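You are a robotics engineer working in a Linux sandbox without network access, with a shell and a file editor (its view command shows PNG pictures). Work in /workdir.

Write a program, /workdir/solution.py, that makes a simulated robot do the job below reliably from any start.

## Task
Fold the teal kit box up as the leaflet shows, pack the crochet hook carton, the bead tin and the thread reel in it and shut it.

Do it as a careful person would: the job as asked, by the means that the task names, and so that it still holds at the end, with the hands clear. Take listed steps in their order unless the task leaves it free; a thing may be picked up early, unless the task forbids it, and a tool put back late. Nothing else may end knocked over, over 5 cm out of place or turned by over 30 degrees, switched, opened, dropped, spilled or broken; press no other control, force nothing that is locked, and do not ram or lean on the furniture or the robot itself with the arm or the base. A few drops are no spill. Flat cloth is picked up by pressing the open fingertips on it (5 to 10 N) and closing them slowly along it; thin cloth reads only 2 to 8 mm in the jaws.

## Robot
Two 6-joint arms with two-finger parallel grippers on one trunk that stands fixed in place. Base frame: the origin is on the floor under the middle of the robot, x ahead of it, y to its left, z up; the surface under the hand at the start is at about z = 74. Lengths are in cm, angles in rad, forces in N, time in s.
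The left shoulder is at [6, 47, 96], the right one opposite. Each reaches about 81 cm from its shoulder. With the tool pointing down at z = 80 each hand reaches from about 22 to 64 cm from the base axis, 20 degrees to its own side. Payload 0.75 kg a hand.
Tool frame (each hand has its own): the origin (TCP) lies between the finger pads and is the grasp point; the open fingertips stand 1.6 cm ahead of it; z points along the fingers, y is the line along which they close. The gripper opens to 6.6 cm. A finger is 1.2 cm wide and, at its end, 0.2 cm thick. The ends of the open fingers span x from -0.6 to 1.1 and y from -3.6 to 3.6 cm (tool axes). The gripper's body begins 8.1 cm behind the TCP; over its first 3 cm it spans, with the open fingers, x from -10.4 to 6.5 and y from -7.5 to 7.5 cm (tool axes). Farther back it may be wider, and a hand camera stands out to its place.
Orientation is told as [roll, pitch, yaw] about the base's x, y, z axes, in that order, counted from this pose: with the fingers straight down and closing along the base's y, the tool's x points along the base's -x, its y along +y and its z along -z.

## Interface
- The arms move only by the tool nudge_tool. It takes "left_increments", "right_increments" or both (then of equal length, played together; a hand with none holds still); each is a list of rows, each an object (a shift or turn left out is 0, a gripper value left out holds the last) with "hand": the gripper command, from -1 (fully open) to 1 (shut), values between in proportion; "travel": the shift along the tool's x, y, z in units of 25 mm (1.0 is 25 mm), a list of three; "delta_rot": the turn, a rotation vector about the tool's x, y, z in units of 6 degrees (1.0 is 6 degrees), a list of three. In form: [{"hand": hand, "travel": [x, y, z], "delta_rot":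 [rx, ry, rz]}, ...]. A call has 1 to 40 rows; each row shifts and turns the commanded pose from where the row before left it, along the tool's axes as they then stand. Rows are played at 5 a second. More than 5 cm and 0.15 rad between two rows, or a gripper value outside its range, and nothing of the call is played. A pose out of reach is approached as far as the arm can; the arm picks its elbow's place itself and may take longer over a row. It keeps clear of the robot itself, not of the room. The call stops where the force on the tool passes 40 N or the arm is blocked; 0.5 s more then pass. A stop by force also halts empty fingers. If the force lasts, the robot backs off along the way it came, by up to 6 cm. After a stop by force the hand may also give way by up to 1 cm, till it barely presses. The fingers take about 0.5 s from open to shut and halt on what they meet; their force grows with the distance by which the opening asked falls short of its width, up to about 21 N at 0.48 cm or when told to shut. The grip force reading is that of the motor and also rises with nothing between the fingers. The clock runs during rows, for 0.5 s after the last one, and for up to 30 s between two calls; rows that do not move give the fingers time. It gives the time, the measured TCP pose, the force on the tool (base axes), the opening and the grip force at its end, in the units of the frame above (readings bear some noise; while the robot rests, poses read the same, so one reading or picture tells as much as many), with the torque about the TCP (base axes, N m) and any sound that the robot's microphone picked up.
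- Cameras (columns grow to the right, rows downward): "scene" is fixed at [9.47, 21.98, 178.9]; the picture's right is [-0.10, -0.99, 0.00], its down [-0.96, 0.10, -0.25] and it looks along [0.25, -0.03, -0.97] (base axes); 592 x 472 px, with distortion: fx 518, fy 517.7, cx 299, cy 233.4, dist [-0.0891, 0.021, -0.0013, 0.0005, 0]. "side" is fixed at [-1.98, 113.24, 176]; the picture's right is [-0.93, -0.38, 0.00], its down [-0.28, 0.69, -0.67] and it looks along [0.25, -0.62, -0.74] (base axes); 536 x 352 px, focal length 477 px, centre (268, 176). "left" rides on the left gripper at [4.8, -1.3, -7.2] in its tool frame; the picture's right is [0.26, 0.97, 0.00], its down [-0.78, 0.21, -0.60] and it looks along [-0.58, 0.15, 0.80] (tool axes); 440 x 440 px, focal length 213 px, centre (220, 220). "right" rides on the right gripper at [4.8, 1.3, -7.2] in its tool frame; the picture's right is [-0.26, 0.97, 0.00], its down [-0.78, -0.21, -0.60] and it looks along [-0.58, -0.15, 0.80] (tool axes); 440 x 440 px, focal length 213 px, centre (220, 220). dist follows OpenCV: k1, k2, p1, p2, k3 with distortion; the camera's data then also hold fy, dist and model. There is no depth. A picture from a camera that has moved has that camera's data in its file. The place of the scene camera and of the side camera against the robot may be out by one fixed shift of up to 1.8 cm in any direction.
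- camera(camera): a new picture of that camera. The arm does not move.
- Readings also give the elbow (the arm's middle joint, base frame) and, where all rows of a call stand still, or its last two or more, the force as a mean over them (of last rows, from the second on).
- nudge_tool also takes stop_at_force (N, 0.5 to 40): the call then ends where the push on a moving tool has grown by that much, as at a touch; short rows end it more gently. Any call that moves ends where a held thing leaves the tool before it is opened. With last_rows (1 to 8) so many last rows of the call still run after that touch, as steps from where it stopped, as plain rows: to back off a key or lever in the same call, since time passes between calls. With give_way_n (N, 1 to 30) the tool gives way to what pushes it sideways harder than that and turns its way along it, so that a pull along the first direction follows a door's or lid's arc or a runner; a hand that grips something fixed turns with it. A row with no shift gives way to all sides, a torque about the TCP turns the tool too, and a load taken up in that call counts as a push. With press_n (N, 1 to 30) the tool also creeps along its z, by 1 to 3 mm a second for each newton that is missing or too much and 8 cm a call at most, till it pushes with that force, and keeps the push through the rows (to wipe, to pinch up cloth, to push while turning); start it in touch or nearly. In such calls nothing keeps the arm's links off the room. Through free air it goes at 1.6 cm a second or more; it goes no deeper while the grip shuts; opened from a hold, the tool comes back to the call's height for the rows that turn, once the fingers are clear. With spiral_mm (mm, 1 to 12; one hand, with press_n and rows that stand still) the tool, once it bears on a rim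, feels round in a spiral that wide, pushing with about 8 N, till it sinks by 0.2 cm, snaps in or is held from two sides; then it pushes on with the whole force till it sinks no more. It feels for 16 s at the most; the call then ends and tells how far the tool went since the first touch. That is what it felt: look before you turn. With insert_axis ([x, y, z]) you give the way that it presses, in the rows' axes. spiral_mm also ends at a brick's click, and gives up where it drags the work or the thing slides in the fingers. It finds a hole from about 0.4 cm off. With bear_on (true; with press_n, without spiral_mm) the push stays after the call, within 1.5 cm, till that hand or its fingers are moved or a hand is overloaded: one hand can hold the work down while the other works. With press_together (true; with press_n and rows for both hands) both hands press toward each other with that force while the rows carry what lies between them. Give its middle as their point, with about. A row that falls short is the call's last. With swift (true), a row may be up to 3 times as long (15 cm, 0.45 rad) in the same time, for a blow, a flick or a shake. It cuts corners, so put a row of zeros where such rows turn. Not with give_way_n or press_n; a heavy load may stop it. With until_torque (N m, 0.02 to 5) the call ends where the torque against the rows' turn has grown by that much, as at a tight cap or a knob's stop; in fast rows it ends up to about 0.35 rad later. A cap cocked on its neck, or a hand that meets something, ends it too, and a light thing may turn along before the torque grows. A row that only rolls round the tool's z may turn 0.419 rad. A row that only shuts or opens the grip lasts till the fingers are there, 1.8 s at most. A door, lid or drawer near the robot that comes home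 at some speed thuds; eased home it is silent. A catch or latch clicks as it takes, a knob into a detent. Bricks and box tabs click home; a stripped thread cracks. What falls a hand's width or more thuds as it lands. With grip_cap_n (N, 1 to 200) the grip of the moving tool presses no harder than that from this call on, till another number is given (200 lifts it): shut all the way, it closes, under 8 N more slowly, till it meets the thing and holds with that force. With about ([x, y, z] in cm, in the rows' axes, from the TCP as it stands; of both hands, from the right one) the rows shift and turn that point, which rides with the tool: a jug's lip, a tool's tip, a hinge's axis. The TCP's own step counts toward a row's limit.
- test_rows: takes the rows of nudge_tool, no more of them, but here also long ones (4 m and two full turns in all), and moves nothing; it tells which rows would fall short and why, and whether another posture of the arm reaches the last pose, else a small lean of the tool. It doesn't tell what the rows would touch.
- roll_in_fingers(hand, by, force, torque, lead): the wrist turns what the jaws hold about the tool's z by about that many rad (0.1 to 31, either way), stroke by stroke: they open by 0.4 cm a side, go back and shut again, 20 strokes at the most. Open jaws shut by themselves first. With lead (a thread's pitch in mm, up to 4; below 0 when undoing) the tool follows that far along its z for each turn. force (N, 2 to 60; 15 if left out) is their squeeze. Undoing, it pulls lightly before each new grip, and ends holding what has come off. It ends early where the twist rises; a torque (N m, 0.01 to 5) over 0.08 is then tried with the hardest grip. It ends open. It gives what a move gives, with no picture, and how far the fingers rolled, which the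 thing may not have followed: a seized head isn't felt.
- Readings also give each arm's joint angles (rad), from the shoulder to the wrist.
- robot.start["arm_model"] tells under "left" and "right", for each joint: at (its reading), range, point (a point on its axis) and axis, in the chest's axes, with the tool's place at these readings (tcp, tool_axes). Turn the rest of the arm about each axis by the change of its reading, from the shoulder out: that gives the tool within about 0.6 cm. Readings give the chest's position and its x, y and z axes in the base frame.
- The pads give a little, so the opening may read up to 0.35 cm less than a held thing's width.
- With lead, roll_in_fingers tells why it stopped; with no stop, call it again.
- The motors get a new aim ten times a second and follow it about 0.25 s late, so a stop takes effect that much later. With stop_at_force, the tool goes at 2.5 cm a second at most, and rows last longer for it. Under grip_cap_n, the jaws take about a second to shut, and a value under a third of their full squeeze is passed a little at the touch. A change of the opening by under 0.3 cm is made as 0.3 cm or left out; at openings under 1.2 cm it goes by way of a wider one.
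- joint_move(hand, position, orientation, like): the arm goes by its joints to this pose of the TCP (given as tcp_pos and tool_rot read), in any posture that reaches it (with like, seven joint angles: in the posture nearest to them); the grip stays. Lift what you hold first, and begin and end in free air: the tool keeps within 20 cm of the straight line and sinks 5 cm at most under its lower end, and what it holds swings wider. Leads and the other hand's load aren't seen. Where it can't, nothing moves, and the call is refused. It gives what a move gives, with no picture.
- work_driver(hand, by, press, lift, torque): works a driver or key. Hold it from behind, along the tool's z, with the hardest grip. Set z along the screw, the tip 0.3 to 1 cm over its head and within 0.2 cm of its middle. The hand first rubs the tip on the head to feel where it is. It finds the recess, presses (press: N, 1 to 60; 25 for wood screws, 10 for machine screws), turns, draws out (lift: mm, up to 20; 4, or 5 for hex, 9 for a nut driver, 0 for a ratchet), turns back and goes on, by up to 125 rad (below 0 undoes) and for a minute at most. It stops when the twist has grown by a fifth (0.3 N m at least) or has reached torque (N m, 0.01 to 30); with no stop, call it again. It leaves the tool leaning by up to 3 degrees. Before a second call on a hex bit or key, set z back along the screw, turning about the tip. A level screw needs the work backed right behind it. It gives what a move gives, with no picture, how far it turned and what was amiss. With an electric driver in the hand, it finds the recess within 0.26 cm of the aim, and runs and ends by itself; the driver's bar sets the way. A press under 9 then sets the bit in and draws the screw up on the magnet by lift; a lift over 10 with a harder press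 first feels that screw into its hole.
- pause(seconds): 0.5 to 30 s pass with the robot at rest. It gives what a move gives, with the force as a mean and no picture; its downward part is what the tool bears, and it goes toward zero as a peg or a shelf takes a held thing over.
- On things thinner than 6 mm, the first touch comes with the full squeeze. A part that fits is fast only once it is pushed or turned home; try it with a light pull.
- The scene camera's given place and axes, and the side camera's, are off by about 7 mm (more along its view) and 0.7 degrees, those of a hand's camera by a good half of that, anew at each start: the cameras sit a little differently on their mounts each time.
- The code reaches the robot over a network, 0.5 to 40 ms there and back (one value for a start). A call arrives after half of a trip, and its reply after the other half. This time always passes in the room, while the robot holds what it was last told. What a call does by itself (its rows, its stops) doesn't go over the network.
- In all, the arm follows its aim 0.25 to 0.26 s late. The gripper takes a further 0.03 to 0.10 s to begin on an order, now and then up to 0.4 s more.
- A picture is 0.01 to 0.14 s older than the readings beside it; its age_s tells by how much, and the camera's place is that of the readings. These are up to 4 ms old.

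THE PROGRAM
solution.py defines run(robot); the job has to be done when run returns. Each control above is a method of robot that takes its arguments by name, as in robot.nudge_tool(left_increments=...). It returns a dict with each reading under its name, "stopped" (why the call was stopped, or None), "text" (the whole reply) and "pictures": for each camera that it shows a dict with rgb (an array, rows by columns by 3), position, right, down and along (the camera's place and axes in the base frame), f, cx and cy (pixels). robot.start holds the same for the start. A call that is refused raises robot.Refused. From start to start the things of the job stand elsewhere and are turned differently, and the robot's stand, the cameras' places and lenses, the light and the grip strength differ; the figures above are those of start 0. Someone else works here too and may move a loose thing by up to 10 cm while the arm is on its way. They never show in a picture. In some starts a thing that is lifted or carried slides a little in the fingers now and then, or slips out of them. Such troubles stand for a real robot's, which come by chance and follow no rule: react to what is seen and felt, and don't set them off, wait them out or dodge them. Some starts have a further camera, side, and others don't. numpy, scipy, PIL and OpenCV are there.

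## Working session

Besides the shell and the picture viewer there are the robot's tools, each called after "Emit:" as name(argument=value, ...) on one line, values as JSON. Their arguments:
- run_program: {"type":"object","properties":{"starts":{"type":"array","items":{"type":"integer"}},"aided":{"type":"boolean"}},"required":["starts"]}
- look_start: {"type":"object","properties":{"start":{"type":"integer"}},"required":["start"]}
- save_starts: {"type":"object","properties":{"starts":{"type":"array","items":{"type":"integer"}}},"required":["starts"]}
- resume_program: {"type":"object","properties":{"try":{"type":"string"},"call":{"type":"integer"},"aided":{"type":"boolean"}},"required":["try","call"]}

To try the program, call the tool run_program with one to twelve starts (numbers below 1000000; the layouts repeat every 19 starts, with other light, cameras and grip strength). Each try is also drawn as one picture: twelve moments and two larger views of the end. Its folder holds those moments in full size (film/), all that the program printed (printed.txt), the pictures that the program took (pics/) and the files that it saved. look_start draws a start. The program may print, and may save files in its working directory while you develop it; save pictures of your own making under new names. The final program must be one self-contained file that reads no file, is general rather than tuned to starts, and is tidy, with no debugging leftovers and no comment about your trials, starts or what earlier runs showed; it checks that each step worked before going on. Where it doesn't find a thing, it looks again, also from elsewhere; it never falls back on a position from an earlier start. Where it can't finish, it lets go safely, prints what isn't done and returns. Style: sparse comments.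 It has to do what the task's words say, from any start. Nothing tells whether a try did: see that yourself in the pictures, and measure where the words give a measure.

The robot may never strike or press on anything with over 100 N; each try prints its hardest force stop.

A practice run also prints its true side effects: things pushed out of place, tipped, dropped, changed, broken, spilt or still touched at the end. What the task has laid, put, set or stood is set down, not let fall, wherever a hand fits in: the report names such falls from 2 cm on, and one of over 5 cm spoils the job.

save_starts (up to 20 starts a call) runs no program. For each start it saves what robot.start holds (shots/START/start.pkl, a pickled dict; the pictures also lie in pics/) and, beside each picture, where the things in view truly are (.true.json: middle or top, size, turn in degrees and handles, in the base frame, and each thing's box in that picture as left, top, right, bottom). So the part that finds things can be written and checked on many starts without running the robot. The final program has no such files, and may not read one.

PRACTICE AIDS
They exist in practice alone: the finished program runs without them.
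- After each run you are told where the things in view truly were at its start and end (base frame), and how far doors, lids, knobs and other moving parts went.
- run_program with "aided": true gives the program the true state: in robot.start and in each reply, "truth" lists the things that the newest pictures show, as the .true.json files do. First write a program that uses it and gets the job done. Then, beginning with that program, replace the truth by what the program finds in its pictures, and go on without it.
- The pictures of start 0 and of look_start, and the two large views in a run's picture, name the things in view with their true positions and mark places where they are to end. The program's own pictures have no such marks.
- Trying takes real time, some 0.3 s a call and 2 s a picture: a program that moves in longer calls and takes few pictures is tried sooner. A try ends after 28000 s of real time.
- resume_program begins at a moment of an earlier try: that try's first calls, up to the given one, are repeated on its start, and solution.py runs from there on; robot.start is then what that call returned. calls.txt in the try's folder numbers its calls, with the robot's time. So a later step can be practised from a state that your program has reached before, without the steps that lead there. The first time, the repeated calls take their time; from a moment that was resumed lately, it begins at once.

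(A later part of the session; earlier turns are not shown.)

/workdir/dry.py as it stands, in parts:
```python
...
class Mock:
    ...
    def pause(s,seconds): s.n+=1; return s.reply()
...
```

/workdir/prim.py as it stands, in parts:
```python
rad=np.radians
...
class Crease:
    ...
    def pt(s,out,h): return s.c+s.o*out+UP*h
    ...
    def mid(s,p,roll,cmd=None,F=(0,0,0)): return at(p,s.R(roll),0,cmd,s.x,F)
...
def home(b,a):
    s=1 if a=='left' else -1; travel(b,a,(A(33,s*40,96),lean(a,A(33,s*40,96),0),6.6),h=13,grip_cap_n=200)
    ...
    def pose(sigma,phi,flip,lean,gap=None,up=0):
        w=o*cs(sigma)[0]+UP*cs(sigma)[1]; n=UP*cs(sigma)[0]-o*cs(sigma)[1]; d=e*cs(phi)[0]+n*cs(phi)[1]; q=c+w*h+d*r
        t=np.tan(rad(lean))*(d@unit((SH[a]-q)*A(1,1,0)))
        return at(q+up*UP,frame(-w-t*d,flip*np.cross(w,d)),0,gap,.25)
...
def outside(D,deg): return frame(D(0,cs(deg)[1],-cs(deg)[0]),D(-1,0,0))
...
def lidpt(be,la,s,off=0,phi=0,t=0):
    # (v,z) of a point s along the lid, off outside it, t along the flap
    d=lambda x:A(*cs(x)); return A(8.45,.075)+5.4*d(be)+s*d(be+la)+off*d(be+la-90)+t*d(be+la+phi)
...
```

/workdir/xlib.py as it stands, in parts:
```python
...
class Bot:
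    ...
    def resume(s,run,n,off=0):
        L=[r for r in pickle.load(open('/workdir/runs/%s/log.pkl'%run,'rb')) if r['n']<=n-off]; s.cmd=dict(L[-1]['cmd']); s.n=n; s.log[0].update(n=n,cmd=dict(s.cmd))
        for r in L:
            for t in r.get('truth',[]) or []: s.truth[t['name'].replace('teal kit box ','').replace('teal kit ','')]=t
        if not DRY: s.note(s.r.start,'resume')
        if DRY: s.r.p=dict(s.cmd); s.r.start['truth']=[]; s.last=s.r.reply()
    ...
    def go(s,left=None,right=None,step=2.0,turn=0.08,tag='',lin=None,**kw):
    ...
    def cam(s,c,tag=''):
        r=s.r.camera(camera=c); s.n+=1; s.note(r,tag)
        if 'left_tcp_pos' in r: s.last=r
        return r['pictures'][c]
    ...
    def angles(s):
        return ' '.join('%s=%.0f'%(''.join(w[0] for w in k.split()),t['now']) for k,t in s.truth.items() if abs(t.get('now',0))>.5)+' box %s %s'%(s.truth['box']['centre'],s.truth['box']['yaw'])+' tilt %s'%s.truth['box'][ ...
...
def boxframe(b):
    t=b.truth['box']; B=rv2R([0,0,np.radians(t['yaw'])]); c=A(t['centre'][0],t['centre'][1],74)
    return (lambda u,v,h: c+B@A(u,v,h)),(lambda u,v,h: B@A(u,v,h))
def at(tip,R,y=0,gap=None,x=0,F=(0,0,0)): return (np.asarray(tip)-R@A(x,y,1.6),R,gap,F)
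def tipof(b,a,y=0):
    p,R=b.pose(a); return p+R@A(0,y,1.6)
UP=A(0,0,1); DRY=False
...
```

```bash
cd /workdir; for f in e18 e25 e26 e27 e28 e29; do echo "## $f"; cat $f.py; done; cat dry.py; cat tr.py; cat pm.py; cat mk.sh
```

```text
## e18
def job(b):
    home(b,'left')
    shift_item(b,'crochet hook carton',(50,-27)); shift_item(b,'bead tin',(31,-27)); shift_item(b,'thread reel',(38,-28)); home(b,'right')
    fold(b,'left side'); print(b.angles()); shove(b,-8.6,4,(40,19)); fold(b,'right side'); print(b.angles()); shove(b,-8.6,4,(39,19))
    for su in (-1,1):
        P,D=boxframe(b); free=hold(b,'right',P(-su*5,-16.5,.15),25,az=30)
        ear(b,su,-1); home(b,'left'); free()
    home(b,'right'); fold(b,'inner wall',20); home(b,'left'); b.cam('side')
## e25
def job(b):
    b.resume('034_start8',166)
    shift_item(b,'thread reel',(52,-14)); shift_item(b,'bead tin',(29,-29)); home(b,'right')
    crush(b,'left side'); crush(b,'right side')
    shove(b,-8.6,4,(39,0))
    P,D=boxframe(b); free=hold(b,'left',P(0,21,.15),20)
    ear(b,-1,-1,'right'); ear(b,1,-1,'right'); home(b,'right'); free()
    P,D=boxframe(b); free=hold(b,'left',P(-2,6,.15),30,spin=180,az=-38)
    front(b); press_top(b)
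    b.go(right=[b.pose('right')+(3,)]*3,grip_cap_n=200)
    b.go(right=[(b.pose('right')[0]+7*UP,b.pose('right')[1])]); b.cam('right'); print(b.angles())
## e26
def job(b):
    b.resume('040_start8',227); print(b.angles())
    b.go(right=[b.pose('right')+(0,)]*3,grip_cap_n=12); print(b.angles(),b.last['right_finger_gap'])
    press_top(b)
    b.go(right=[b.pose('right')+(3,)]*3,grip_cap_n=200)
    b.go(right=[(b.pose('right')[0]+7*UP,b.pose('right')[1])]); b.cam('right'); print(b.angles())
## e27
def job(b):
    b.resume('041_start8',239); home(b,'left'); b.cam('scene')
    free=bear(b); sweep(b,1); sweep(b,-1); free(); home(b,'right')
    for n in ('left lid wing','right lid wing'):
        fold(b,n,55,dmax=3.8); crush(b,n,1.3,3.8)
    fold(b,'lid flap',55,dmax=3.8); home(b,'left'); b.cam('side'); b.cam('scene'); print(b.angles())
## e28
def job(b):
    b.resume('042_start8',339); b.cam('scene')
    free=bear(b); lift_lid(b)
    if DRY: b.truth['back wall']['now']=17
    close_lid(b,free); home(b,'left'); home(b,'right'); b.r.pause(seconds=5); b.cam('scene'); print(b.angles())
## e29
def job(b):
    b.resume('044_start8',352)
    close_lid(b,None); home(b,'left'); home(b,'right'); b.r.pause(seconds=20); b.cam('scene'); print(b.angles())
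import sys,pickle,json,glob,runpy,numpy as np
from scipy.spatial import cKDTree
from xlib import *
def boxpts(x0,x1,y0,y1,z0,z1,h=.8):
    g=[np.linspace(a,b,max(2,int(abs(b-a)/h)+2)) for a,b in ((x0,x1),(y0,y1),(z0,z1))]
    P=np.stack(np.meshgrid(*g),-1).reshape(-1,3)
    on=sum(np.isclose(P[:,i],g[i][0])|np.isclose(P[:,i],g[i][-1]) for i in range(3)); return P[on>0]
BODY={a:np.vstack([boxpts(-2.8,2.3,-7.7,7.7,-9.3,-7),boxpts(-3,2,-3,3,-13,-9.3),boxpts(-10.5,-5,-2.3,2.3,-13.3,-9.6),boxpts(-5,-3,-2,2,-13,-11.5),boxpts(4.4,6.6,s*1.3-1,s*1.3+1,-8.3,-6.4),boxpts(2,4.4,s*1.3-.4,s*1.3+.4,-8.5,-7.7),boxpts(-3,3,-3,3,-22,-13,1.5)]) for a,s in (('left',-1),('right',1))}
FING=np.vstack([boxpts(.25-w,.25+w,i,o,z,z,.6) for z in np.linspace(1.6,-7,14) for w,i,o in [(np.interp(-z,[-1.6,3.8,5,7],[.55,2.7,2.1,2.1]),np.interp(-z,[-1.6,5],[0,.6]),np.interp(-z,[-1.6,4.5],[.2,2.8]))]])
def fingers(gap): f=FING+A(0,gap/2,0); return np.vstack([f,f*A(1,-1,1)])
def hull(a,p,R,gap): return np.vstack([BODY[a],fingers(gap)])@R.T+p
class Mock:
    class Refused(Exception): pass
    def __init__(s,start):
        s.start=start; s.p={a:(np.array(start[a+'_tcp_pos']),R_of(start[a+'_tool_rot'])) for a in SH}; s.g={a:6.6 for a in SH}; s.n=0; s.t=0
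    def reply(s):
        r=dict(stopped=None,text='time_s',truth=s.start['truth'],pictures={k:v for k,v in s.start['pictures'].items()},time_s=s.t)
        for a in SH: r.update({a+'_tcp_pos':list(s.p[a][0]),a+'_tool_rot':list(rpy_of(s.p[a][1])),a+'_finger_gap':s.g[a],a+'_gripper_force':0,a+'_contact_force':[0,0,0],a+'_moment':[0,0,0]})
        return r
    def nudge_tool(s,left_increments=None,right_increments=None,**kw):
        s.n+=1; rows={'left':left_increments,'right':right_increments}; n=max(len(v or []) for v in rows.values()); dm=99; zm=99; qs={a:[] for a in SH}
        for k in range(n):
            for a,v in rows.items():
                if not v: continue
                r=v[k]; p,R=s.p[a]; s.p[a]=(p+R@A(*r.get('travel',[0,0,0]))*2.5,R@rv2R(A(*r.get('delta_rot',[0,0,0]))*np.radians(6)))
                if 'hand' in r: s.g[a]=(1-r['hand'])*3.3 if 'grip_cap_n' not in kw or kw['grip_cap_n']>30 or r['hand']<1 else s.g[a]
                j=ik(a,*s.p[a]); qs[a].append(j if j is not None else np.full(7,np.nan))
            H={a:hull(a,*s.p[a],s.g[a]) for a in SH}
            dm=min(dm,cKDTree(H['left']).query(H['right'],distance_upper_bound=12)[0].min())
            zm=min(zm,min((BODY[a]@s.p[a][1].T+s.p[a][0])[:,2].min() for a in SH)-74)
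        s.t+=n*.2+.5
        txt=' '.join('%s d%.0f q6 %.1f..%.1f q7 %.1f..%.1f'%(a[0],Q[:,6].max(),Q[:,4].min(),Q[:,4].max(),Q[:,5].min(),Q[:,5].max()) for a in SH if qs[a] for Q in [np.array(qs[a])])
        if VERB or dm<2 or zm<1.5: print('   [%d] clear %.1f low %.1f'%(s.n,dm,zm),txt)
        return s.reply()
    def camera(s,camera): s.n+=1; return s.reply()
    def pause(s,seconds): s.n+=1; return s.reply()
VERB='-v' in sys.argv
if __name__=='__main__':
    k=int(sys.argv[1]); st=pickle.load(open(f'shots/{k}/start.pkl','rb')); T={}
    for f in glob.glob(f'shots/{k}/pics/*.true.json'):
        for t in json.load(open(f))['things']: T[t['name']]=t
    st['truth']=list(T.values())
    g=runpy.run_path('solution.py'); g['run'].__globals__.update(DRY=True,band=lambda q:(np.zeros(6),np.zeros(6)),sag=lambda *a:np.zeros(6)); g['Bot'].save=lambda s:None
    m=Mock(st); g['run'](m); print('time',m.t,'calls',m.n)
import pickle,sys,glob,numpy as np
run=sorted(glob.glob('runs/*'))[-1] if sys.argv[1]=='-' else glob.glob('runs/%s*'%sys.argv[1].zfill(3))[0]
L=pickle.load(open(run+'/log.pkl','rb')); lo,hi=int(sys.argv[2]),int(sys.argv[3]); a=sys.argv[4] if len(sys.argv)>4 else None
for r in L:
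    if lo<=r['n']<=hi:
        T={t['name'].replace('teal kit box ',''):t for t in r.get('truth') or []}
        s=' '.join('%s=%.0f'%(''.join(w[0] for w in k.split()),t['now']) for k,t in sorted(T.items()) if abs(t.get('now',0))>.5)
        bx=T.get('teal kit box'); 
        print(r['n'],s,bx and (bx['centre'],bx['yaw'],bx['tilt']),*([r[a+'_tcp_pos'],r[a+'_finger_gap'],r[a+'_gripper_force']] if a and a+'_tcp_pos' in r else []))
import glob,cv2,sys
from montage import montage
run=sorted(glob.glob('runs/*'))[-1] if sys.argv[1]=='-' else glob.glob('runs/%03d_*'%int(sys.argv[1]))[0]
fs=[f for f in sorted(glob.glob(run+'/pics/*.png')) if '/000_' not in f]
if len(sys.argv)>4: fs=eval('fs'+sys.argv[4]) if ':' in sys.argv[4] else [fs[i] for i in eval(sys.argv[4])]
ims=[cv2.imread(f) for f in fs]
ims=[cv2.rotate(i,cv2.ROTATE_180) if ('left' in f or 'right' in f) else i for i,f in zip(ims,fs)]
montage(ims,'v/m.png',int(sys.argv[2]),float(sys.argv[3]),[f.split('/')[-1] for f in fs]); print(len(fs))
#!/bin/bash
cat xlib.py prim.py $1 > solution.py
```

```bash
cd /workdir; ls runs; cat runs/044_start8/printed.txt | tail -30; echo; cat runs/045_start8/printed.txt | tail -30; ls start0/pics
```

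```text
002_start0
003_start0
004_start0
005_start2
006_start8
007_start3
008_start11
008_start3
009_start5
010_start5
011_start10
012_start10
013_start10
014_start10
015_start5
016_start10
017_start10
018_start1
019_start1
020_start5
021_start5
022_start5
023_start5
024_start5
025_start5
026_start5
027_start5
028_start5
029_start5
030_start5
031_start5
032_start8
033_start8
034_start8
035_start8
036_start8
037_start8
038_start8
039_start8
040_start8
041_start8
042_start8
043_start8
044_start8
045_start8
342 bear [ 0.27 -0.39  0.74] [1.2, -10.0, 33.4] lf=81 llw=87 rlw=91 wt=96 fw=91 iw=83 lbe=93 rbe=90 ls=90 rs=90 lfe=90 rfe=90 box [39.8, -1.6, 74.1] 6.0 tilt 0
346 lf=63 llw=87 l=12 rlw=91 wt=96 fw=90 iw=83 lbe=93 rbe=90 ls=90 rs=90 lfe=90 rfe=90 box [39.9, -1.5, 74.1] 6.0 tilt 0
350 lf=82 llw=87 l=5 rlw=91 wt=96 fw=90 iw=84 lbe=93 rbe=90 ls=90 rs=90 lfe=90 rfe=90 box [39.9, -1.5, 74.1] 6.0 tilt 0
352 [-0.8 10.3 18. ] lf=81 llw=87 l=23 rlw=91 wt=96 fw=90 iw=84 bw=69 lbe=93 rbe=90 ls=90 rs=90 lfe=90 rfe=90 box [39.8, -1.5, 74.1] 6.0 tilt 0
353 [-0.2  3.6 10.9] lf=81 llw=87 l=43 rlw=91 wt=96 fw=90 iw=84 bw=90 lbe=93 rbe=90 ls=90 rs=90 lfe=90 rfe=90 box [39.8, -1.5, 74.1] 6.0 tilt 0
355 [ 0.1  0.9 10.5] lf=81 llw=88 l=57 rlw=91 wt=96 fw=90 iw=84 bw=90 lbe=93 rbe=90 ls=90 rs=90 lfe=90 rfe=90 box [39.8, -1.5, 74.1] 6.0 tilt 0
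358 [ 0.4 -0.8  9.8] lf=84 llw=88 l=57 rlw=91 wt=96 fw=90 iw=84 bw=90 lbe=93 rbe=90 ls=90 rs=90 lfe=90 rfe=90 box [40.2, -4.5, 74.1] 5.0 tilt 0
359 [ 0.4 -0.9  9.7] lf=110 llw=88 l=58 rlw=91 wt=96 fw=90 iw=84 bw=90 lbe=93 rbe=90 ls=90 rs=90 lfe=90 rfe=90 box [40.2, -4.5, 74.1] 5.0 tilt 0
361 [ 0.5 -1.5  8.7] lf=117 llw=88 l=66 rlw=91 wt=96 fw=90 iw=84 bw=90 lbe=93 rbe=90 ls=90 rs=90 lfe=90 rfe=90 box [40.2, -4.7, 74.1] 4.0 tilt 0
363 [ 0.3 -2.9  5.5] lf=-58 llw=88 l=94 rlw=91 wt=96 fw=90 iw=84 bw=88 lbe=90 rbe=90 ls=90 rs=90 lfe=90 rfe=90 box [40.2, -6.5, 74.1] 4.0 tilt 0
366 [ 0.2 -3.6  8.6] lf=-6 llw=88 l=75 rlw=91 wt=96 fw=90 iw=84 bw=86 lbe=89 rbe=89 ls=90 rs=90 lfe=90 rfe=90 box [40.2, -7.0, 74.1] 4.0 tilt 0
368 [ 0.1  0.8 19.6] lf=-5 llw=88 l=74 rlw=91 wt=96 fw=90 iw=84 bw=86 lbe=89 rbe=89 ls=90 rs=90 lfe=90 rfe=90 box [40.2, -7.0, 74.1] 4.0 tilt 0
llw=88 l=63 rlw=91 wt=96 fw=90 iw=84 bw=85 lbe=89 rbe=89 ls=90 rs=90 lfe=90 rfe=90 box [40.2, -7.0, 74.1] 4.0 tilt 0

353 [-0.4  5.9  8.4] wt=96 fw=90 iw=84 lf=81 l=61 rlw=91 llw=88 ls=90 rs=90 bw=91 rbe=104 lbe=105 box [39.8, -1.5, 74.1] 6.0 tilt 0
354 [0.  6.  8.4] wt=96 fw=90 iw=84 lf=81 l=31 rlw=91 llw=88 ls=90 rs=90 bw=49 rbe=91 lbe=94 box [40.6, -11.1, 74.1] 4.0 tilt 0
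355 [-0.3  6.   6.7] wt=96 fw=90 iw=84 lf=81 l=30 rlw=91 llw=88 ls=90 rs=90 bw=45 rbe=91 lbe=94 box [40.7, -11.8, 74.1] 5.0 tilt 0
356 [-0.3  6.   6.7] wt=96 fw=90 iw=84 lf=81 l=30 rlw=91 llw=88 ls=90 rs=90 bw=45 rbe=91 lbe=94 box [40.7, -11.8, 74.1] 5.0 tilt 0
358 [-0.5  6.   5.4] wt=96 fw=90 iw=84 lf=81 l=32 rlw=91 llw=88 ls=90 rs=90 bw=49 rbe=91 lbe=94 box [40.7, -11.8, 74.1] 5.0 tilt 0
359 [-0.5  6.   5.4] wt=96 fw=90 iw=84 lf=81 l=32 rlw=91 llw=88 ls=90 rs=90 bw=49 rbe=91 lbe=94 box [40.7, -11.8, 74.1] 5.0 tilt 0
360 [-1.5  7.6  2.5] wt=96 fw=90 iw=84 lf=81 l=32 rlw=91 llw=88 ls=90 rs=90 bw=50 rbe=91 lbe=94 box [40.7, -11.8, 74.1] 5.0 tilt 0
363 [-0.7  8.3  7.5] wt=96 fw=90 iw=84 lf=81 l=31 rlw=91 llw=88 ls=90 rs=90 bw=48 rbe=91 lbe=94 box [40.8, -12.1, 74.1] 4.0 tilt 0
365 [-0.9 10.1 13.6] wt=96 fw=90 iw=84 lf=81 l=29 rlw=91 llw=88 ls=90 rs=90 bw=42 rbe=91 lbe=94 box [40.8, -12.1, 74.1] 4.0 tilt 0
wt=96 fw=90 iw=84 lf=81 l=26 rlw=91 llw=88 ls=90 rs=90 bw=35 rbe=91 lbe=94 box [40.8, -12.1, 74.1] 4.0 tilt 0
000_left.json
000_left.png
000_right.json
000_right.png
000_scene.json
000_scene.png
000_side.json
000_side.png
```

View /workdir/start0/pics/000_scene.png

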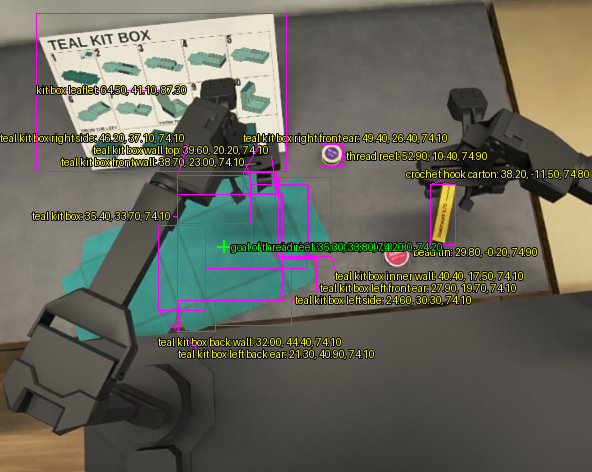

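```bash
cd /workdir; ls -t v | head -40; cat leaf.py; cat rect.py; cat montage.py; cat shots/8/pics/000_scene.true.json | python3 -c "
import json,sys
d=json.load(sys.stdin)
print({k:v for k,v in d.items() if k!='things'})
for t in d['things']: print(t)"
```

```text
m.png
m2.png
k.npy
import cv2,glob,json,numpy as np
best=[]
for s in range(19):
    for f in glob.glob(f'shots/{s}/pics/*.true.json'):
        for t in json.load(open(f))['things']:
            if t['name']=='kit box leaflet' and 'box' in t:
                b=t['box']; best.append(((b[2]-b[0])*(b[3]-b[1]),f,b))
best.sort(reverse=True)
for b in best[:12]: print(b)
from xlib import *
def project(c,P):
    d=np.asarray(P,float)-c['position']
    z=d@c['along']; x=d@c['right']/z; y=d@c['down']/z
    if 'dist' in c:
        k1,k2,p1,p2,k3=c['dist']; r=x*x+y*y; g=1+r*(k1+r*(k2+r*k3))
        x,y=x*g+2*p1*x*y+p2*(r+2*x*x),y*g+p1*(r+2*y*y)+2*p2*x*y
    uv=np.stack([c['f']*x+c['cx'],c.get('fy',c['f'])*y+c['cy']],-1)
    uv[z<=0.1]=-1e4
    return uv
def rect(c,box,ur=(-16,16),vr=(-22,38),s=20,z=74.15,grid=True):
    B=rv2R([0,0,np.radians(box['yaw'])])
    V,U=np.meshgrid(np.arange(vr[1],vr[0],-1/s),np.arange(ur[1],ur[0],-1/s))
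    P=np.stack([U,V,0*U],-1)@B.T+A(box['centre'][0],box['centre'][1],z)
    uv=project(c,P).astype(np.float32)-.5
    im=cv2.remap(c['rgb'][...,::-1].copy(),uv[...,0],uv[...,1],cv2.INTER_CUBIC)
    if grid:
        for v in range(int(vr[0]),int(vr[1])+1):
            for u in range(int(ur[0]),int(ur[1])+1):
                cv2.circle(im,(int((vr[1]-v)*s),int((ur[1]-u)*s)),2 if (u%5==0 and v%5==0) else 0,(0,0,255),-1)
    return im
if __name__=='__main__':
    L=pickle.load(open('runs/006_start8/log.pkl','rb'))
    box=[t for t in L[0]['truth'] if t['name']=='teal kit box'][0]
    ims=[]
    for r in L[1:]:
        for k,c in r['pictures'].items(): ims.append(rect(c,box,s=15)); print(len(ims)-1,k,r['n'],c['f'])
    from montage import montage
    montage([ims[i] for i in (0,1,2,3,9,13)],'v/m.png',2)
import sys, cv2, numpy as np
def montage(files, out, cols=3, scale=1.0, labels=None):
    ims=[cv2.imread(f) if isinstance(f,str) else f for f in files]
    ims=[cv2.resize(i,None,fx=scale,fy=scale,interpolation=cv2.INTER_AREA if scale<1 else cv2.INTER_CUBIC) for i in ims]
    h=max(i.shape[0] for i in ims); w=max(i.shape[1] for i in ims)
    rows=(len(ims)+cols-1)//cols
    M=np.zeros((rows*h,cols*w,3),np.uint8)
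    for k,i in enumerate(ims):
        r,c=divmod(k,cols); M[r*h:r*h+i.shape[0],c*w:c*w+i.shape[1]]=i
        lab=labels[k] if labels else (files[k][-24:] if isinstance(files[k],str) else str(k))
        cv2.putText(M,lab,(c*w+3,r*h+14),0,0.45,(0,255,255),1)
    cv2.imwrite(out,M)
if __name__=='__main__':
    montage(sys.argv[4:],sys.argv[1],int(sys.argv[2]),float(sys.argv[3]))
{'time_s': 0.0}
{'name': 'teal kit box', 'centre': [44.6, 20.3, 74.1], 'size': [17.2, 16.9, 0.2], 'yaw': 4.0, 'tilt': 0, 'foot_top_z': [74.0, 74.2], 'box': [285, 247, 367, 330]}
{'name': 'crochet hook carton', 'centre': [44.6, -14.8, 74.8], 'size': [14.0, 2.6, 1.7], 'yaw': -8.0, 'tilt': 0, 'foot_top_z': [74.0, 75.7], 'box': [167, 266, 185, 327]}
{'name': 'teal kit box inside', 'top': [44.6, 20.4, 74.2], 'size': [14.6, 13.6], 'yaw': 4.0}
{'name': 'bead tin', 'centre': [28.6, -8.7, 74.9], 'size': [4.9, 4.9, 1.8], 'yaw': -98.0, 'tilt': 0, 'foot_top_z': [74.0, 75.8], 'box': [189, 216, 211, 238]}
{'name': 'thread reel', 'centre': [32.6, -1.0, 74.9], 'size': [4.2, 4.2, 1.8], 'yaw': -67.0, 'tilt': 0, 'foot_top_z': [74.0, 75.8], 'box': [224, 233, 242, 251]}
{'name': 'teal kit box left side', 'centre': [33.3, 19.5, 74.1], 'moves': 'turns', 'axis': [-0.08, 1.0, 0.0], 'pivot': [36.0, 19.7, 74.1], 'now': -0.0, 'shut_open': [90.0, 0.0], 'box': [284, 225, 356, 256]}
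{'name': 'teal kit box left front ear', 'centre': [34.2, 8.3, 74.1], 'handles': [[35.5, 6.2, 74.1]], 'moves': 'turns', 'axis': [-1.0, -0.08, 0.0], 'pivot': [33.9, 11.3, 74.1], 'now': -0.0, 'shut_open': [90.0, 0.0], 'box': [259, 235, 286, 259]}
{'name': 'teal kit box front wall', 'centre': [45.5, 9.2, 74.1], 'moves': 'turns', 'axis': [-1.0, -0.08, 0.0], 'pivot': [45.2, 11.9, 74.1], 'now': -0.0, 'shut_open': [90.0, 0.0], 'box': [263, 256, 295, 333]}
{'name': 'teal kit box left back ear', 'centre': [32.5, 30.5, 74.1], 'handles': [[33.4, 32.8, 74.1]], 'moves': 'turns', 'axis': [1.0, 0.08, 0.0], 'pivot': [32.7, 27.6, 74.1], 'now': 0.0, 'shut_open': [90.0, 0.0], 'box': [352, 224, 379, 246]}
{'name': 'teal kit box wall top', 'centre': [45.7, 6.3, 74.1], 'moves': 'turns', 'axis': [-1.0, -0.08, 0.0], 'pivot': [45.7, 6.5, 74.1], 'now': -0.0, 'shut_open': [90.0, 0.0], 'box': [261, 260, 272, 332]}
{'name': 'teal kit box inner wall', 'centre': [45.9, 3.4, 74.1], 'handles': [[46.0, 1.5, 74.1]], 'moves': 'turns', 'axis': [-1.0, -0.08, 0.0], 'pivot': [45.7, 6.0, 74.1], 'now': -0.0, 'shut_open': [90.0, 0.0], 'box': [239, 261, 270, 334]}
{'name': 'teal kit box back wall', 'centre': [43.7, 31.5, 74.1], 'moves': 'turns', 'axis': [1.0, 0.08, 0.0], 'pivot': [43.9, 28.8, 74.1], 'now': -0.0, 'shut_open': [90.0, 0.0], 'box': [356, 244, 390, 319]}
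{'name': 'teal kit box right side', 'centre': [55.9, 21.2, 74.1], 'moves': 'turns', 'axis': [0.08, -1.0, 0.0], 'pivot': [53.2, 21.0, 74.1], 'now': -0.0, 'shut_open': [90.0, 0.0], 'box': [296, 319, 370, 352]}
{'name': 'teal kit box right front ear', 'centre': [56.7, 10.1, 74.1], 'handles': [[56.4, 7.8, 74.1]], 'moves': 'turns', 'axis': [-1.0, -0.08, 0.0], 'pivot': [56.5, 13.0, 74.1], 'now': -0.0, 'shut_open': [90.0, 0.0], 'box': [271, 330, 299, 354]}
{'name': 'teal kit box left lid wing', 'centre': [32.5, 41.8, 74.1], 'handles': [[30.7, 43.0, 74.1]], 'moves': 'turns', 'axis': [-0.08, 1.0, 0.0], 'pivot': [34.7, 41.6, 74.1], 'now': 0.0, 'shut_open': [90.0, 0.0], 'box': [381, 219, 444, 245]}
{'name': 'teal kit box right back ear', 'centre': [55.0, 32.3, 74.1], 'handles': [[54.4, 34.4, 74.1]], 'moves': 'turns', 'axis': [1.0, 0.08, 0.0], 'pivot': [55.3, 29.4, 74.1], 'now': 0.0, 'shut_open': [90.0, 0.0], 'box': [366, 318, 394, 342]}
```

```bash
cd /workdir; cat > e30.py <<'EOF'
def tuck(b,V=1.0):
    P,D=boxframe(b); K=Crease('left',P(0,0,0),D(0,1,0)); R=outside(D,58)
    def w(la,F=0): return K.mid(K.pt(V,5.55+(8.45-V)/np.tan(rad(la))),-55,0,-F*UP)
    def st(): print(b.n,(tipof(b,'left')-P(0,0,0)).round(1),(tipof(b,'right')-P(0,0,0)).round(1),b.angles())
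    def r(la,phi,t=2.9): q=lidpt(90,la,16.25,0,phi,t); return at(P(0,q[0]-.15,q[1]),R,0,4,-.3)
    b.go(left=[w(60),w(63)],step=.5); st()
    p=b.pose('right')[0]; b.go(right=[(p+.6*UP,R),(p+D(0,-4.5,1),R),r(68,25,5.5)]); st(); b.go(left=[w(68)],step=.5); st(); b.cam('right')
    P,D=boxframe(b); R=outside(D,58)
    b.go(right=[r(68,f) for f in (50,70,90,112)],step=.7); st(); b.cam('right')
    b.go(left=[w(la) for la in (71,74,77,80)],right=[r(71,112),r(74,112,2.8),r(77,110,2.4),r(80,106,1.8)]); st(); b.cam('side')
    b.go(right=[r(80,20,3),r(70,10,7)]); st(); b.go(left=[w(85),w(90)],step=.5); st(); b.go(left=[w(90,12)]); st(); b.cam('side')
    b.r.pause(seconds=5); b.n+=1
    b.go(left=[w(90),w(80)],step=.5); st(); w0=w(80); b.go(left=[(w0[0]+D(0,4,9),w0[1])]); b.cam('side'); st()
def job(b):
    b.resume('044_start8',355); b.cam('scene'); print(b.angles())
    tuck(b); home(b,'left'); home(b,'right'); b.r.pause(seconds=20); b.cam('scene'); print(b.angles())
EOF
./mk.sh e30.py; python3 dry.py 8 | tail -8
```

```text
363 [0.1 1.  6.9] [ 0.8 -7.6  6.3] ls=90 fw=90 lbe=93 wt=96 iw=84 bw=90 rs=90 llw=88 rbe=90 lf=81 l=57 rlw=91 box [39.8, -1.5, 74.1] 6.0 tilt 0
365 [0.1 1.  6.9] [  1.5 -13.9  12. ] ls=90 fw=90 lbe=93 wt=96 iw=84 bw=90 rs=90 llw=88 rbe=90 lf=81 l=57 rlw=91 box [39.8, -1.5, 74.1] 6.0 tilt 0
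366 [0.1 1.  5.5] [  1.5 -13.9  12. ] ls=90 fw=90 lbe=93 wt=96 iw=84 bw=90 rs=90 llw=88 rbe=90 lf=81 l=57 rlw=91 box [39.8, -1.5, 74.1] 6.0 tilt 0
367 [0.1 1.  5.5] [  1.5 -13.9  12. ] ls=90 fw=90 lbe=93 wt=96 iw=84 bw=90 rs=90 llw=88 rbe=90 lf=81 l=57 rlw=91 box [39.8, -1.5, 74.1] 6.0 tilt 0
370 [0.1 1.  6.9] [  1.5 -13.9  12. ] ls=90 fw=90 lbe=93 wt=96 iw=84 bw=90 rs=90 llw=88 rbe=90 lf=81 l=57 rlw=91 box [39.8, -1.5, 74.1] 6.0 tilt 0
372 [-0.3  5.  15.9] [  1.5 -13.9  12. ] ls=90 fw=90 lbe=93 wt=96 iw=84 bw=90 rs=90 llw=88 rbe=90 lf=81 l=57 rlw=91 box [39.8, -1.5, 74.1] 6.0 tilt 0
ls=90 fw=90 lbe=93 wt=96 iw=84 bw=90 rs=90 llw=88 rbe=90 lf=81 l=57 rlw=91 box [39.8, -1.5, 74.1] 6.0 tilt 0
time 23.400000000000006 calls 21
```

Emit:
resume_program(try="044_start8", call=355, aided=true)

```text
start 8: the program ran to its end; ended at 692 s after 21 calls; force stops 0; side effects: kit box lid is still touched; picture: runs/046_start8/film.png
truly, at the start (base frame, cm): teal kit box middle [44.6, 20.3, 74.1], turned 4.0 degrees; crochet hook carton middle [44.6, -14.8, 74.8], turned -8.0 degrees; teal kit box inside top [44.6, 20.4, 74.2], turned 4.0 degrees; bead tin middle [28.6, -8.7, 74.9], turned -98.0 degrees; thread reel middle [32.6, -1.0, 74.9], turned -67.0 degrees; teal kit box left side middle [33.3, 19.5, 74.1], turned to -0.0 degrees (shut 90.0, open 0.0); teal kit box left front ear middle [34.2, 8.3, 74.1], turned to -0.0 degrees (shut 90.0, open 0.0); teal kit box front wall middle [45.5, 9.2, 74.1], turned to -0.0 degrees (shut 90.0, open 0.0); teal kit box left back ear middle [32.5, 30.5, 74.1], turned to 0.0 degrees (shut 90.0, open 0.0); teal kit box wall top middle [45.7, 6.3, 74.1], turned to -0.0 degrees (shut 90.0, open 0.0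); teal kit box inner wall middle [45.9, 3.4, 74.1], turned to -0.0 degrees (shut 90.0, open 0.0); teal kit box back wall middle [43.7, 31.5, 74.1], turned to -0.0 degrees (shut 90.0, open 0.0); teal kit box right side middle [55.9, 21.2, 74.1], turned to -0.0 degrees (shut 90.0, open 0.0); teal kit box right front ear middle [56.7, 10.1, 74.1], turned to -0.0 degrees (shut 90.0, open 0.0); teal kit box left lid wing middle [32.5, 41.8, 74.1], turned to 0.0 degrees (shut 90.0, open 0.0); teal kit box right back ear middle [55.0, 32.3, 74.1], turned to 0.0 degrees (shut 90.0, open 0.0)
truly, at the end (base frame, cm): teal kit box middle [37.3, 57.1, 93.0], turned -15.0 degrees; crochet hook carton middle [50.0, -26.6, 74.8], turned -8.0 degrees; teal kit box inside top [37.3, 57.0, 93.1], turned -15.0 degrees; bead tin middle [28.7, -28.4, 74.9], turned -97.0 degrees; thread reel middle [51.7, -13.5, 74.9], turned -69.0 degrees; teal kit box lid middle [33.6, 43.1, 92.8], turned to 63.2 degrees (shut 90.0, open 0.0); teal kit box left lid wing middle [26.0, 46.9, 91.5], turned to 88.1 degrees (shut 90.0, open 0.0); teal kit box back wall middle [35.3, 49.5, 99.8], turned to 50.3 degrees (shut 90.0, open 0.0); teal kit box right lid wing middle [42.0, 42.7, 91.4], turned to 90.7 degrees (shut 90.0, open 0.0); teal kit box lid flap middle [33.0, 41.1, 84.3], turned to 80.4 degrees (shut 90.0, open 0.0); teal kit box right back ear middle [41.0, 48.7, 97.9], turned to 89.1 degrees (shut 90.0, open 0.0); teal kit box right side middle [45.1, 52.9, 91.4], turned to 89.8 degrees (shut 90.0, open 0.0); small bead cup middle [44.0, -68.5, 75.3], turned -90.0 degrees; kit box leaflet middle [70.6, 29.2, 87.3], turned -87.0 degrees; lime thread cone middle [49.0, -77.0, 79.9],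 turned -90.0 degrees; cone seat middle [40.0, -78.0, 75.1], turned -90.0 degrees
truly, parts that move: teal kit box left side turns from 90 (shut) to 0 (open) degrees: -0 at the start, -0 to 89.8 on the way, 89.7 at the end; teal kit box left front ear turns from 90 (shut) to 0 (open) degrees: -0 at the start, -0 to -0 on the way, -0 at the end; teal kit box front wall turns from 90 (shut) to 0 (open) degrees: -0 at the start, -0 to 90.5 on the way, 89.5 at the end; teal kit box left back ear turns from 90 (shut) to 0 (open) degrees: 0 at the start, 0 to 93.4 on the way, 89 at the end; teal kit box wall top turns from 90 (shut) to 0 (open) degrees: -0 at the start, -0 to 96.4 on the way, 95.4 at the end; teal kit box inner wall turns from 90 (shut) to 0 (open) degrees: -0 at the start, -0 to 83.8 on the way, 83.8 at the end; teal kit box back wall turns from 90 (shut) to 0 (open) degrees: -0 at the start, -0 to 90.5 on the way, 50.3 at the end; teal kit box right side turns from 90 (shut) to 0 (open) degrees: -0 at the start, -0 to 89.8 on the way, 89.8 at the end
wt=96 l=57 fw=90 iw=84 lf=81 rlw=91 llw=88 bw=90 ls=90 rbe=90 rs=90 lbe=93 box [39.8, -1.5, 74.1] 6.0 tilt 0
357 [-0.   1.1  9.6] [ 0.8 -6.5  6.6] wt=96 l=62 fw=90 iw=84 lf=81 rlw=91 llw=88 bw=90 ls=90 rbe=90 rs=90 lbe=93 box [39.8, -1.5, 74.1] 6.0 tilt 0
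358 [-0.   1.1  9.5] [  1.2 -12.4  10.6] wt=96 l=61 fw=90 iw=84 lf=80 rlw=91 llw=88 bw=89 ls=90 rbe=90 rs=90 lbe=93 box [39.9, -2.4, 74.1] 5.0 tilt 0
359 [-0.1  1.2  8.7] [  1.2 -12.5  10.6] wt=96 l=65 fw=90 iw=84 lf=80 rlw=91 llw=88 bw=90 ls=90 rbe=90 rs=90 lbe=93 box [39.9, -2.4, 74.1] 5.0 tilt 0
361 [-0.2  2.1  8.6] [ 0.7 -7.1  8.1] wt=96 l=66 fw=90 iw=84 lf=105 rlw=91 llw=88 bw=90 ls=90 rbe=90 rs=90 lbe=93 box [39.9, -2.4, 74.1] 5.0 tilt 0
363 [0.  1.9 7.2] [ 0.9 -7.5  7.1] wt=96 l=78 fw=90 iw=84 lf=97 rlw=91 llw=88 bw=89 ls=90 rbe=90 rs=90 lbe=93 box [40.0, -2.3, 74.1] 5.0 tilt 0
365 [0.1 1.8 7.2] [  1.  -14.1  11.7] wt=96 l=80 fw=90 iw=84 lf=94 rlw=91 llw=88 bw=88 ls=90 rbe=90 rs=90 lbe=93 box [40.0, -2.4, 74.1] 5.0 tilt 0
366 [0.1 1.8 6. ] [  1.  -14.2  11.7] wt=96 l=90 fw=90 iw=84 lf=90 rlw=91 llw=88 bw=88 ls=90 rbe=90 rs=90 lbe=92 box [40.0, -2.4, 74.1] 5.0 tilt 0
367 [-0.1  2.2  5.4] [  1.  -14.3  11.7] wt=96 l=94 fw=90 iw=84 lf=86 rlw=91 llw=88 bw=88 ls=90 rbe=90 rs=90 lbe=90 box [40.0, -2.2, 74.1] 5.0 tilt 0
370 [-0.1  2.1  6.8] [  0.9 -14.3  11.8] wt=96 l=94 fw=90 iw=84 lf=86 rlw=91 llw=88 bw=88 ls=90 rbe=90 rs=90 lbe=90 box [40.0, -1.6, 75.2] 6.0 tilt 8
372 [-0.6  6.2 15.8] [  0.9 -14.3  11.9] wt=96 l=58 fw=90 iw=84 lf=81 rlw=91 llw=88 bw=84 ls=90 rbe=89 rs=90 lbe=89 box [38.9, 8.4, 80.4] 6.0 tilt 49
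wt=95 l=63 fw=90 iw=84 lf=80 rlw=91 llw=88 bw=50 ls=90 rbe=89 rs=90 lbe=89 box [37.3, 57.1, 93.0] -15.0 tilt 128
```

```bash
cd /workdir; python3 pm.py 46 3 0.9; python3 tr.py 46 364 375 left | cut -c1-220
```

```text
7
364 bw=89 fw=90 iw=84 lbe=93 llw=88 ls=90 l=78 lf=97 rbe=90 rlw=91 rs=90 wt=96 ([40.0, -2.3, 74.1], 5.0, 0)
365 bw=88 fw=90 iw=84 lbe=93 llw=88 ls=90 l=80 lf=94 rbe=90 rlw=91 rs=90 wt=96 ([40.0, -2.4, 74.1], 5.0, 0) [39.81, 0.75, 82.12] 0.0 26.1
366 bw=88 fw=90 iw=84 lbe=92 llw=88 ls=90 l=90 lf=90 rbe=90 rlw=91 rs=90 wt=96 ([40.0, -2.4, 74.1], 5.0, 0) [39.87, 0.73, 80.93] 0.0 25.2
367 bw=88 fw=90 iw=84 lbe=90 llw=88 ls=90 l=94 lf=86 rbe=90 rlw=91 rs=90 wt=96 ([40.0, -2.2, 74.1], 5.0, 0) [39.67, 1.12, 80.31] 0.0 26.3
368 bw=88 fw=90 iw=84 lbe=90 llw=88 ls=90 l=94 lf=86 rbe=90 rlw=91 rs=90 wt=96 ([40.0, -2.2, 74.1], 5.0, 0)
370 bw=88 fw=90 iw=84 lbe=90 llw=88 ls=90 l=94 lf=86 rbe=90 rlw=91 rs=90 wt=96 ([40.0, -1.6, 75.2], 6.0, 8) [39.71, 0.98, 81.7] 0.0 27.0
371 bw=84 fw=90 iw=84 lbe=89 llw=88 ls=90 l=58 lf=81 rbe=89 rlw=91 rs=90 wt=96 ([38.9, 8.4, 80.4], 6.0, 49) [39.21, 5.15, 90.73] 0.0 26.6
372 bw=84 fw=90 iw=84 lbe=89 llw=88 ls=90 l=58 lf=81 rbe=89 rlw=91 rs=90 wt=96 ([38.9, 8.4, 80.4], 6.0, 49)
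373 bw=50 iw=84 lbe=89 llw=88 ls=90 l=63 lf=80 rbe=89 rlw=91 rs=90 wt=96 ([37.5, 57.0, 93.1], -15.0, 129) [32.89, 40.26, 95.59] 6.59 0.0
374 bw=50 iw=84 lbe=89 llw=88 ls=90 l=63 lf=80 rbe=89 rlw=91 rs=90 wt=96 ([37.4, 57.1, 93.0], -15.0, 128) [32.84, 40.35, 95.6] 6.59 0.0
375 bw=50 fw=90 lbe=89 llw=88 ls=90 l=63 lf=80 rbe=89 rlw=91 rs=90 wt=95 ([37.3, 57.1, 93.0], -15.0, 128)
```

View /workdir/v/m.png

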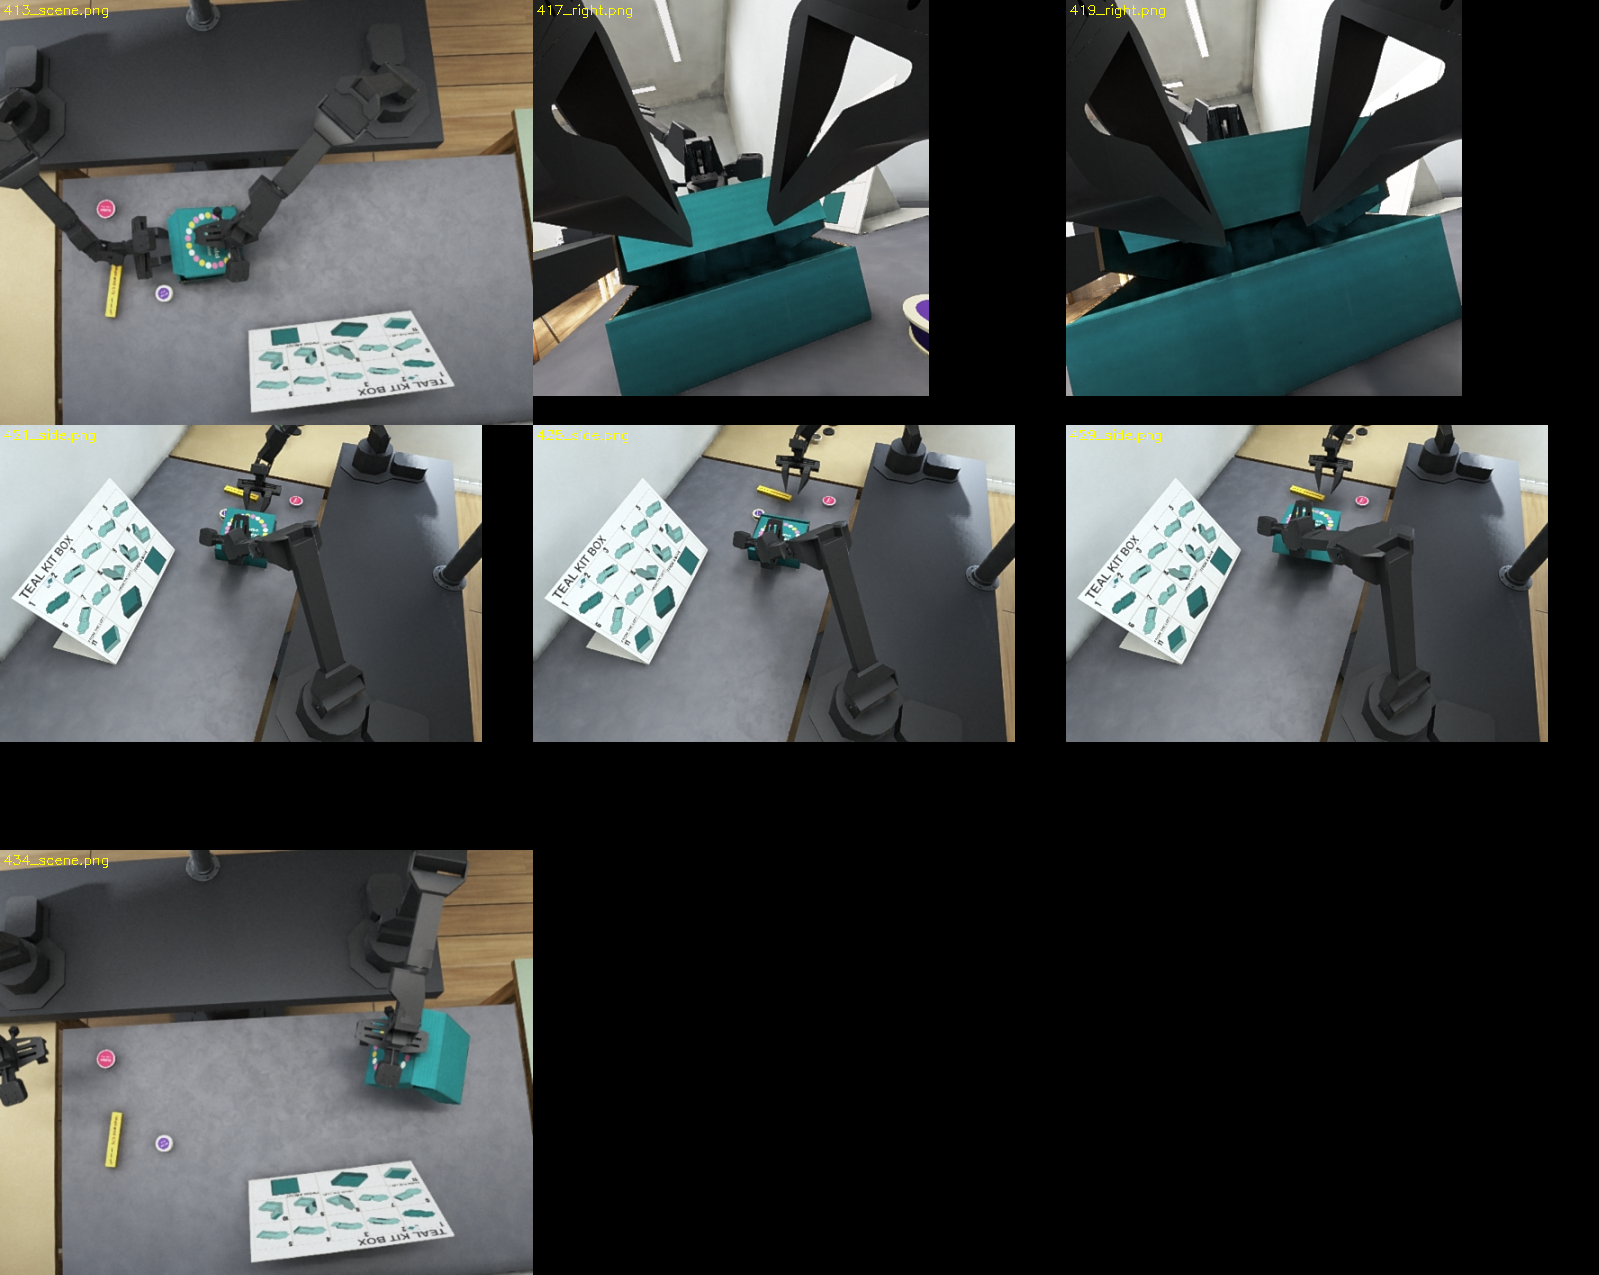

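```bash
cd /workdir
cat > e31.py <<'EOF'
def job(b,V=1.8):
    b.resume('046_start8',366); b.cam('side'); print(b.angles())
    P,D=boxframe(b); K=Crease('left',P(0,0,0),D(0,1,0))
    def w(la,F=0): return K.mid(K.pt(V,5.55+(8.45-V)/np.tan(rad(la))),-55,0,-F*UP)
    def st(): print(b.n,(tipof(b,'left')-P(0,0,0)).round(1),b.angles())
    b.r.pause(seconds=6); b.n+=1
    b.go(left=[w(80)],step=.3); st(); b.go(left=[w(60)],step=.5); st(); w0=w(80); b.go(left=[(w0[0]+D(0,4,9),w0[1])]); b.cam('side'); st()
    b.cam('right'); home(b,'left'); home(b,'right'); b.r.pause(seconds=20); b.cam('scene'); print(b.angles())
EOF
./mk.sh e31.py
```

```text
(no output)
```

Emit:
resume_program(try="046_start8", call=366, aided=true)

```text
start 8: the program ran to its end; ended at 693 s after 11 calls; force stops 0; side effects: none; picture: runs/047_start8/film.png
truly, at the start (base frame, cm): teal kit box middle [44.6, 20.3, 74.1], turned 4.0 degrees; crochet hook carton middle [44.6, -14.8, 74.8], turned -8.0 degrees; teal kit box inside top [44.6, 20.4, 74.2], turned 4.0 degrees; bead tin middle [28.6, -8.7, 74.9], turned -98.0 degrees; thread reel middle [32.6, -1.0, 74.9], turned -67.0 degrees; teal kit box left side middle [33.3, 19.5, 74.1], turned to -0.0 degrees (shut 90.0, open 0.0); teal kit box left front ear middle [34.2, 8.3, 74.1], turned to -0.0 degrees (shut 90.0, open 0.0); teal kit box front wall middle [45.5, 9.2, 74.1], turned to -0.0 degrees (shut 90.0, open 0.0); teal kit box left back ear middle [32.5, 30.5, 74.1], turned to 0.0 degrees (shut 90.0, open 0.0); teal kit box wall top middle [45.7, 6.3, 74.1], turned to -0.0 degrees (shut 90.0, open 0.0); teal kit box inner wall middle [45.9, 3.4, 74.1], turned to -0.0 degrees (shut 90.0, open 0.0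); teal kit box back wall middle [43.7, 31.5, 74.1], turned to -0.0 degrees (shut 90.0, open 0.0); teal kit box right side middle [55.9, 21.2, 74.1], turned to -0.0 degrees (shut 90.0, open 0.0); teal kit box right front ear middle [56.7, 10.1, 74.1], turned to -0.0 degrees (shut 90.0, open 0.0); teal kit box left lid wing middle [32.5, 41.8, 74.1], turned to 0.0 degrees (shut 90.0, open 0.0); teal kit box right back ear middle [55.0, 32.3, 74.1], turned to 0.0 degrees (shut 90.0, open 0.0)
truly, at the end (base frame, cm): crochet hook carton middle [50.0, -26.6, 74.8], turned -8.0 degrees; bead tin middle [28.7, -28.4, 74.9], turned -97.0 degrees; thread reel middle [51.7, -13.5, 74.9], turned -69.0 degrees; teal kit box wall top middle [40.7, -10.6, 79.5], turned to 95.5 degrees (shut 90.0, open 0.0); teal kit box front wall middle [40.7, -10.8, 76.8], turned to 89.5 degrees (shut 90.0, open 0.0); teal kit box lid flap middle [40.7, -10.0, 77.8], turned to 89.4 degrees (shut 90.0, open 0.0); teal kit box inner wall middle [40.7, -10.3, 76.8], turned to 83.7 degrees (shut 90.0, open 0.0); small bead cup middle [44.0, -68.5, 75.3], turned -90.0 degrees; teal kit box back wall middle [39.3, 6.2, 76.8], turned to 87.8 degrees (shut 90.0, open 0.0); kit box leaflet middle [70.6, 29.2, 87.3], turned -87.0 degrees; teal kit box left side middle [31.5, -3.1, 76.8], turned to 89.8 degrees (shut 90.0, open 0.0); teal kit box lid middle [40.0, -1.8, 79.8], turned to 90.2 degrees (shut 90.0, open 0.0); lime thread cone middle [49.0, -77.0, 79.9], turned -90.0 degrees; cone seat middle [40.0, -78.0, 75.1], turned -90.0 degrees
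truly, parts that move: teal kit box left side turns from 90 (shut) to 0 (open) degrees: -0 at the start, -0 to 89.8 on the way, 89.8 at the end; teal kit box left front ear turns from 90 (shut) to 0 (open) degrees: -0 at the start, -0 to -0 on the way, -0 at the end; teal kit box front wall turns from 90 (shut) to 0 (open) degrees: -0 at the start, -0 to 90.5 on the way, 89.5 at the end; teal kit box left back ear turns from 90 (shut) to 0 (open) degrees: 0 at the start, 0 to 93.4 on the way, 91.4 at the end; teal kit box wall top turns from 90 (shut) to 0 (open) degrees: -0 at the start, -0 to 96.4 on the way, 95.5 at the end; teal kit box inner wall turns from 90 (shut) to 0 (open) degrees: -0 at the start, -0 to 83.7 on the way, 83.7 at the end; teal kit box back wall turns from 90 (shut) to 0 (open) degrees: -0 at the start, -0 to 90.5 on the way, 87.8 at the end; teal kit box right side turns from 90 (shut) to 0 (open) degrees: -0 at the start, -0 to 89.8 on the way, 89.8 at the end
l=90 bw=88 lbe=92 rbe=90 rlw=91 llw=88 ls=90 wt=96 rs=90 lf=90 iw=84 fw=90 box [40.0, -2.4, 74.1] 5.0 tilt 0
369 [0.  1.9 6.8] l=90 bw=88 lbe=91 rbe=90 rlw=91 llw=88 ls=90 wt=96 rs=90 lf=89 iw=84 fw=90 box [40.0, -2.4, 74.1] 5.0 tilt 0
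370 [0.  2.  9.3] l=90 bw=88 lbe=91 rbe=90 rlw=91 llw=88 ls=90 wt=96 rs=90 lf=89 iw=84 fw=90 box [40.0, -2.4, 74.1] 5.0 tilt 0
372 [-0.5  6.  15.7] l=90 bw=88 lbe=91 rbe=90 rlw=91 llw=88 ls=90 wt=96 rs=90 lf=89 iw=84 fw=90 box [40.0, -2.4, 74.1] 5.0 tilt 0
l=90 bw=88 lbe=91 rbe=90 rlw=91 llw=88 ls=90 wt=96 rs=90 lf=89 iw=84 fw=90 box [40.0, -2.4, 74.1] 5.0 tilt 0
```

```bash
cd /workdir
for r in 033 034 035 036 040 041 042; do echo $r $(ls runs/${r}*/pics/*.png | wc -l); done; python3 pm.py 34 5 0.72 "[1:16]"
```

```text
033 10
034 25
035 7
036 9
040 8
041 2
042 19
15
```

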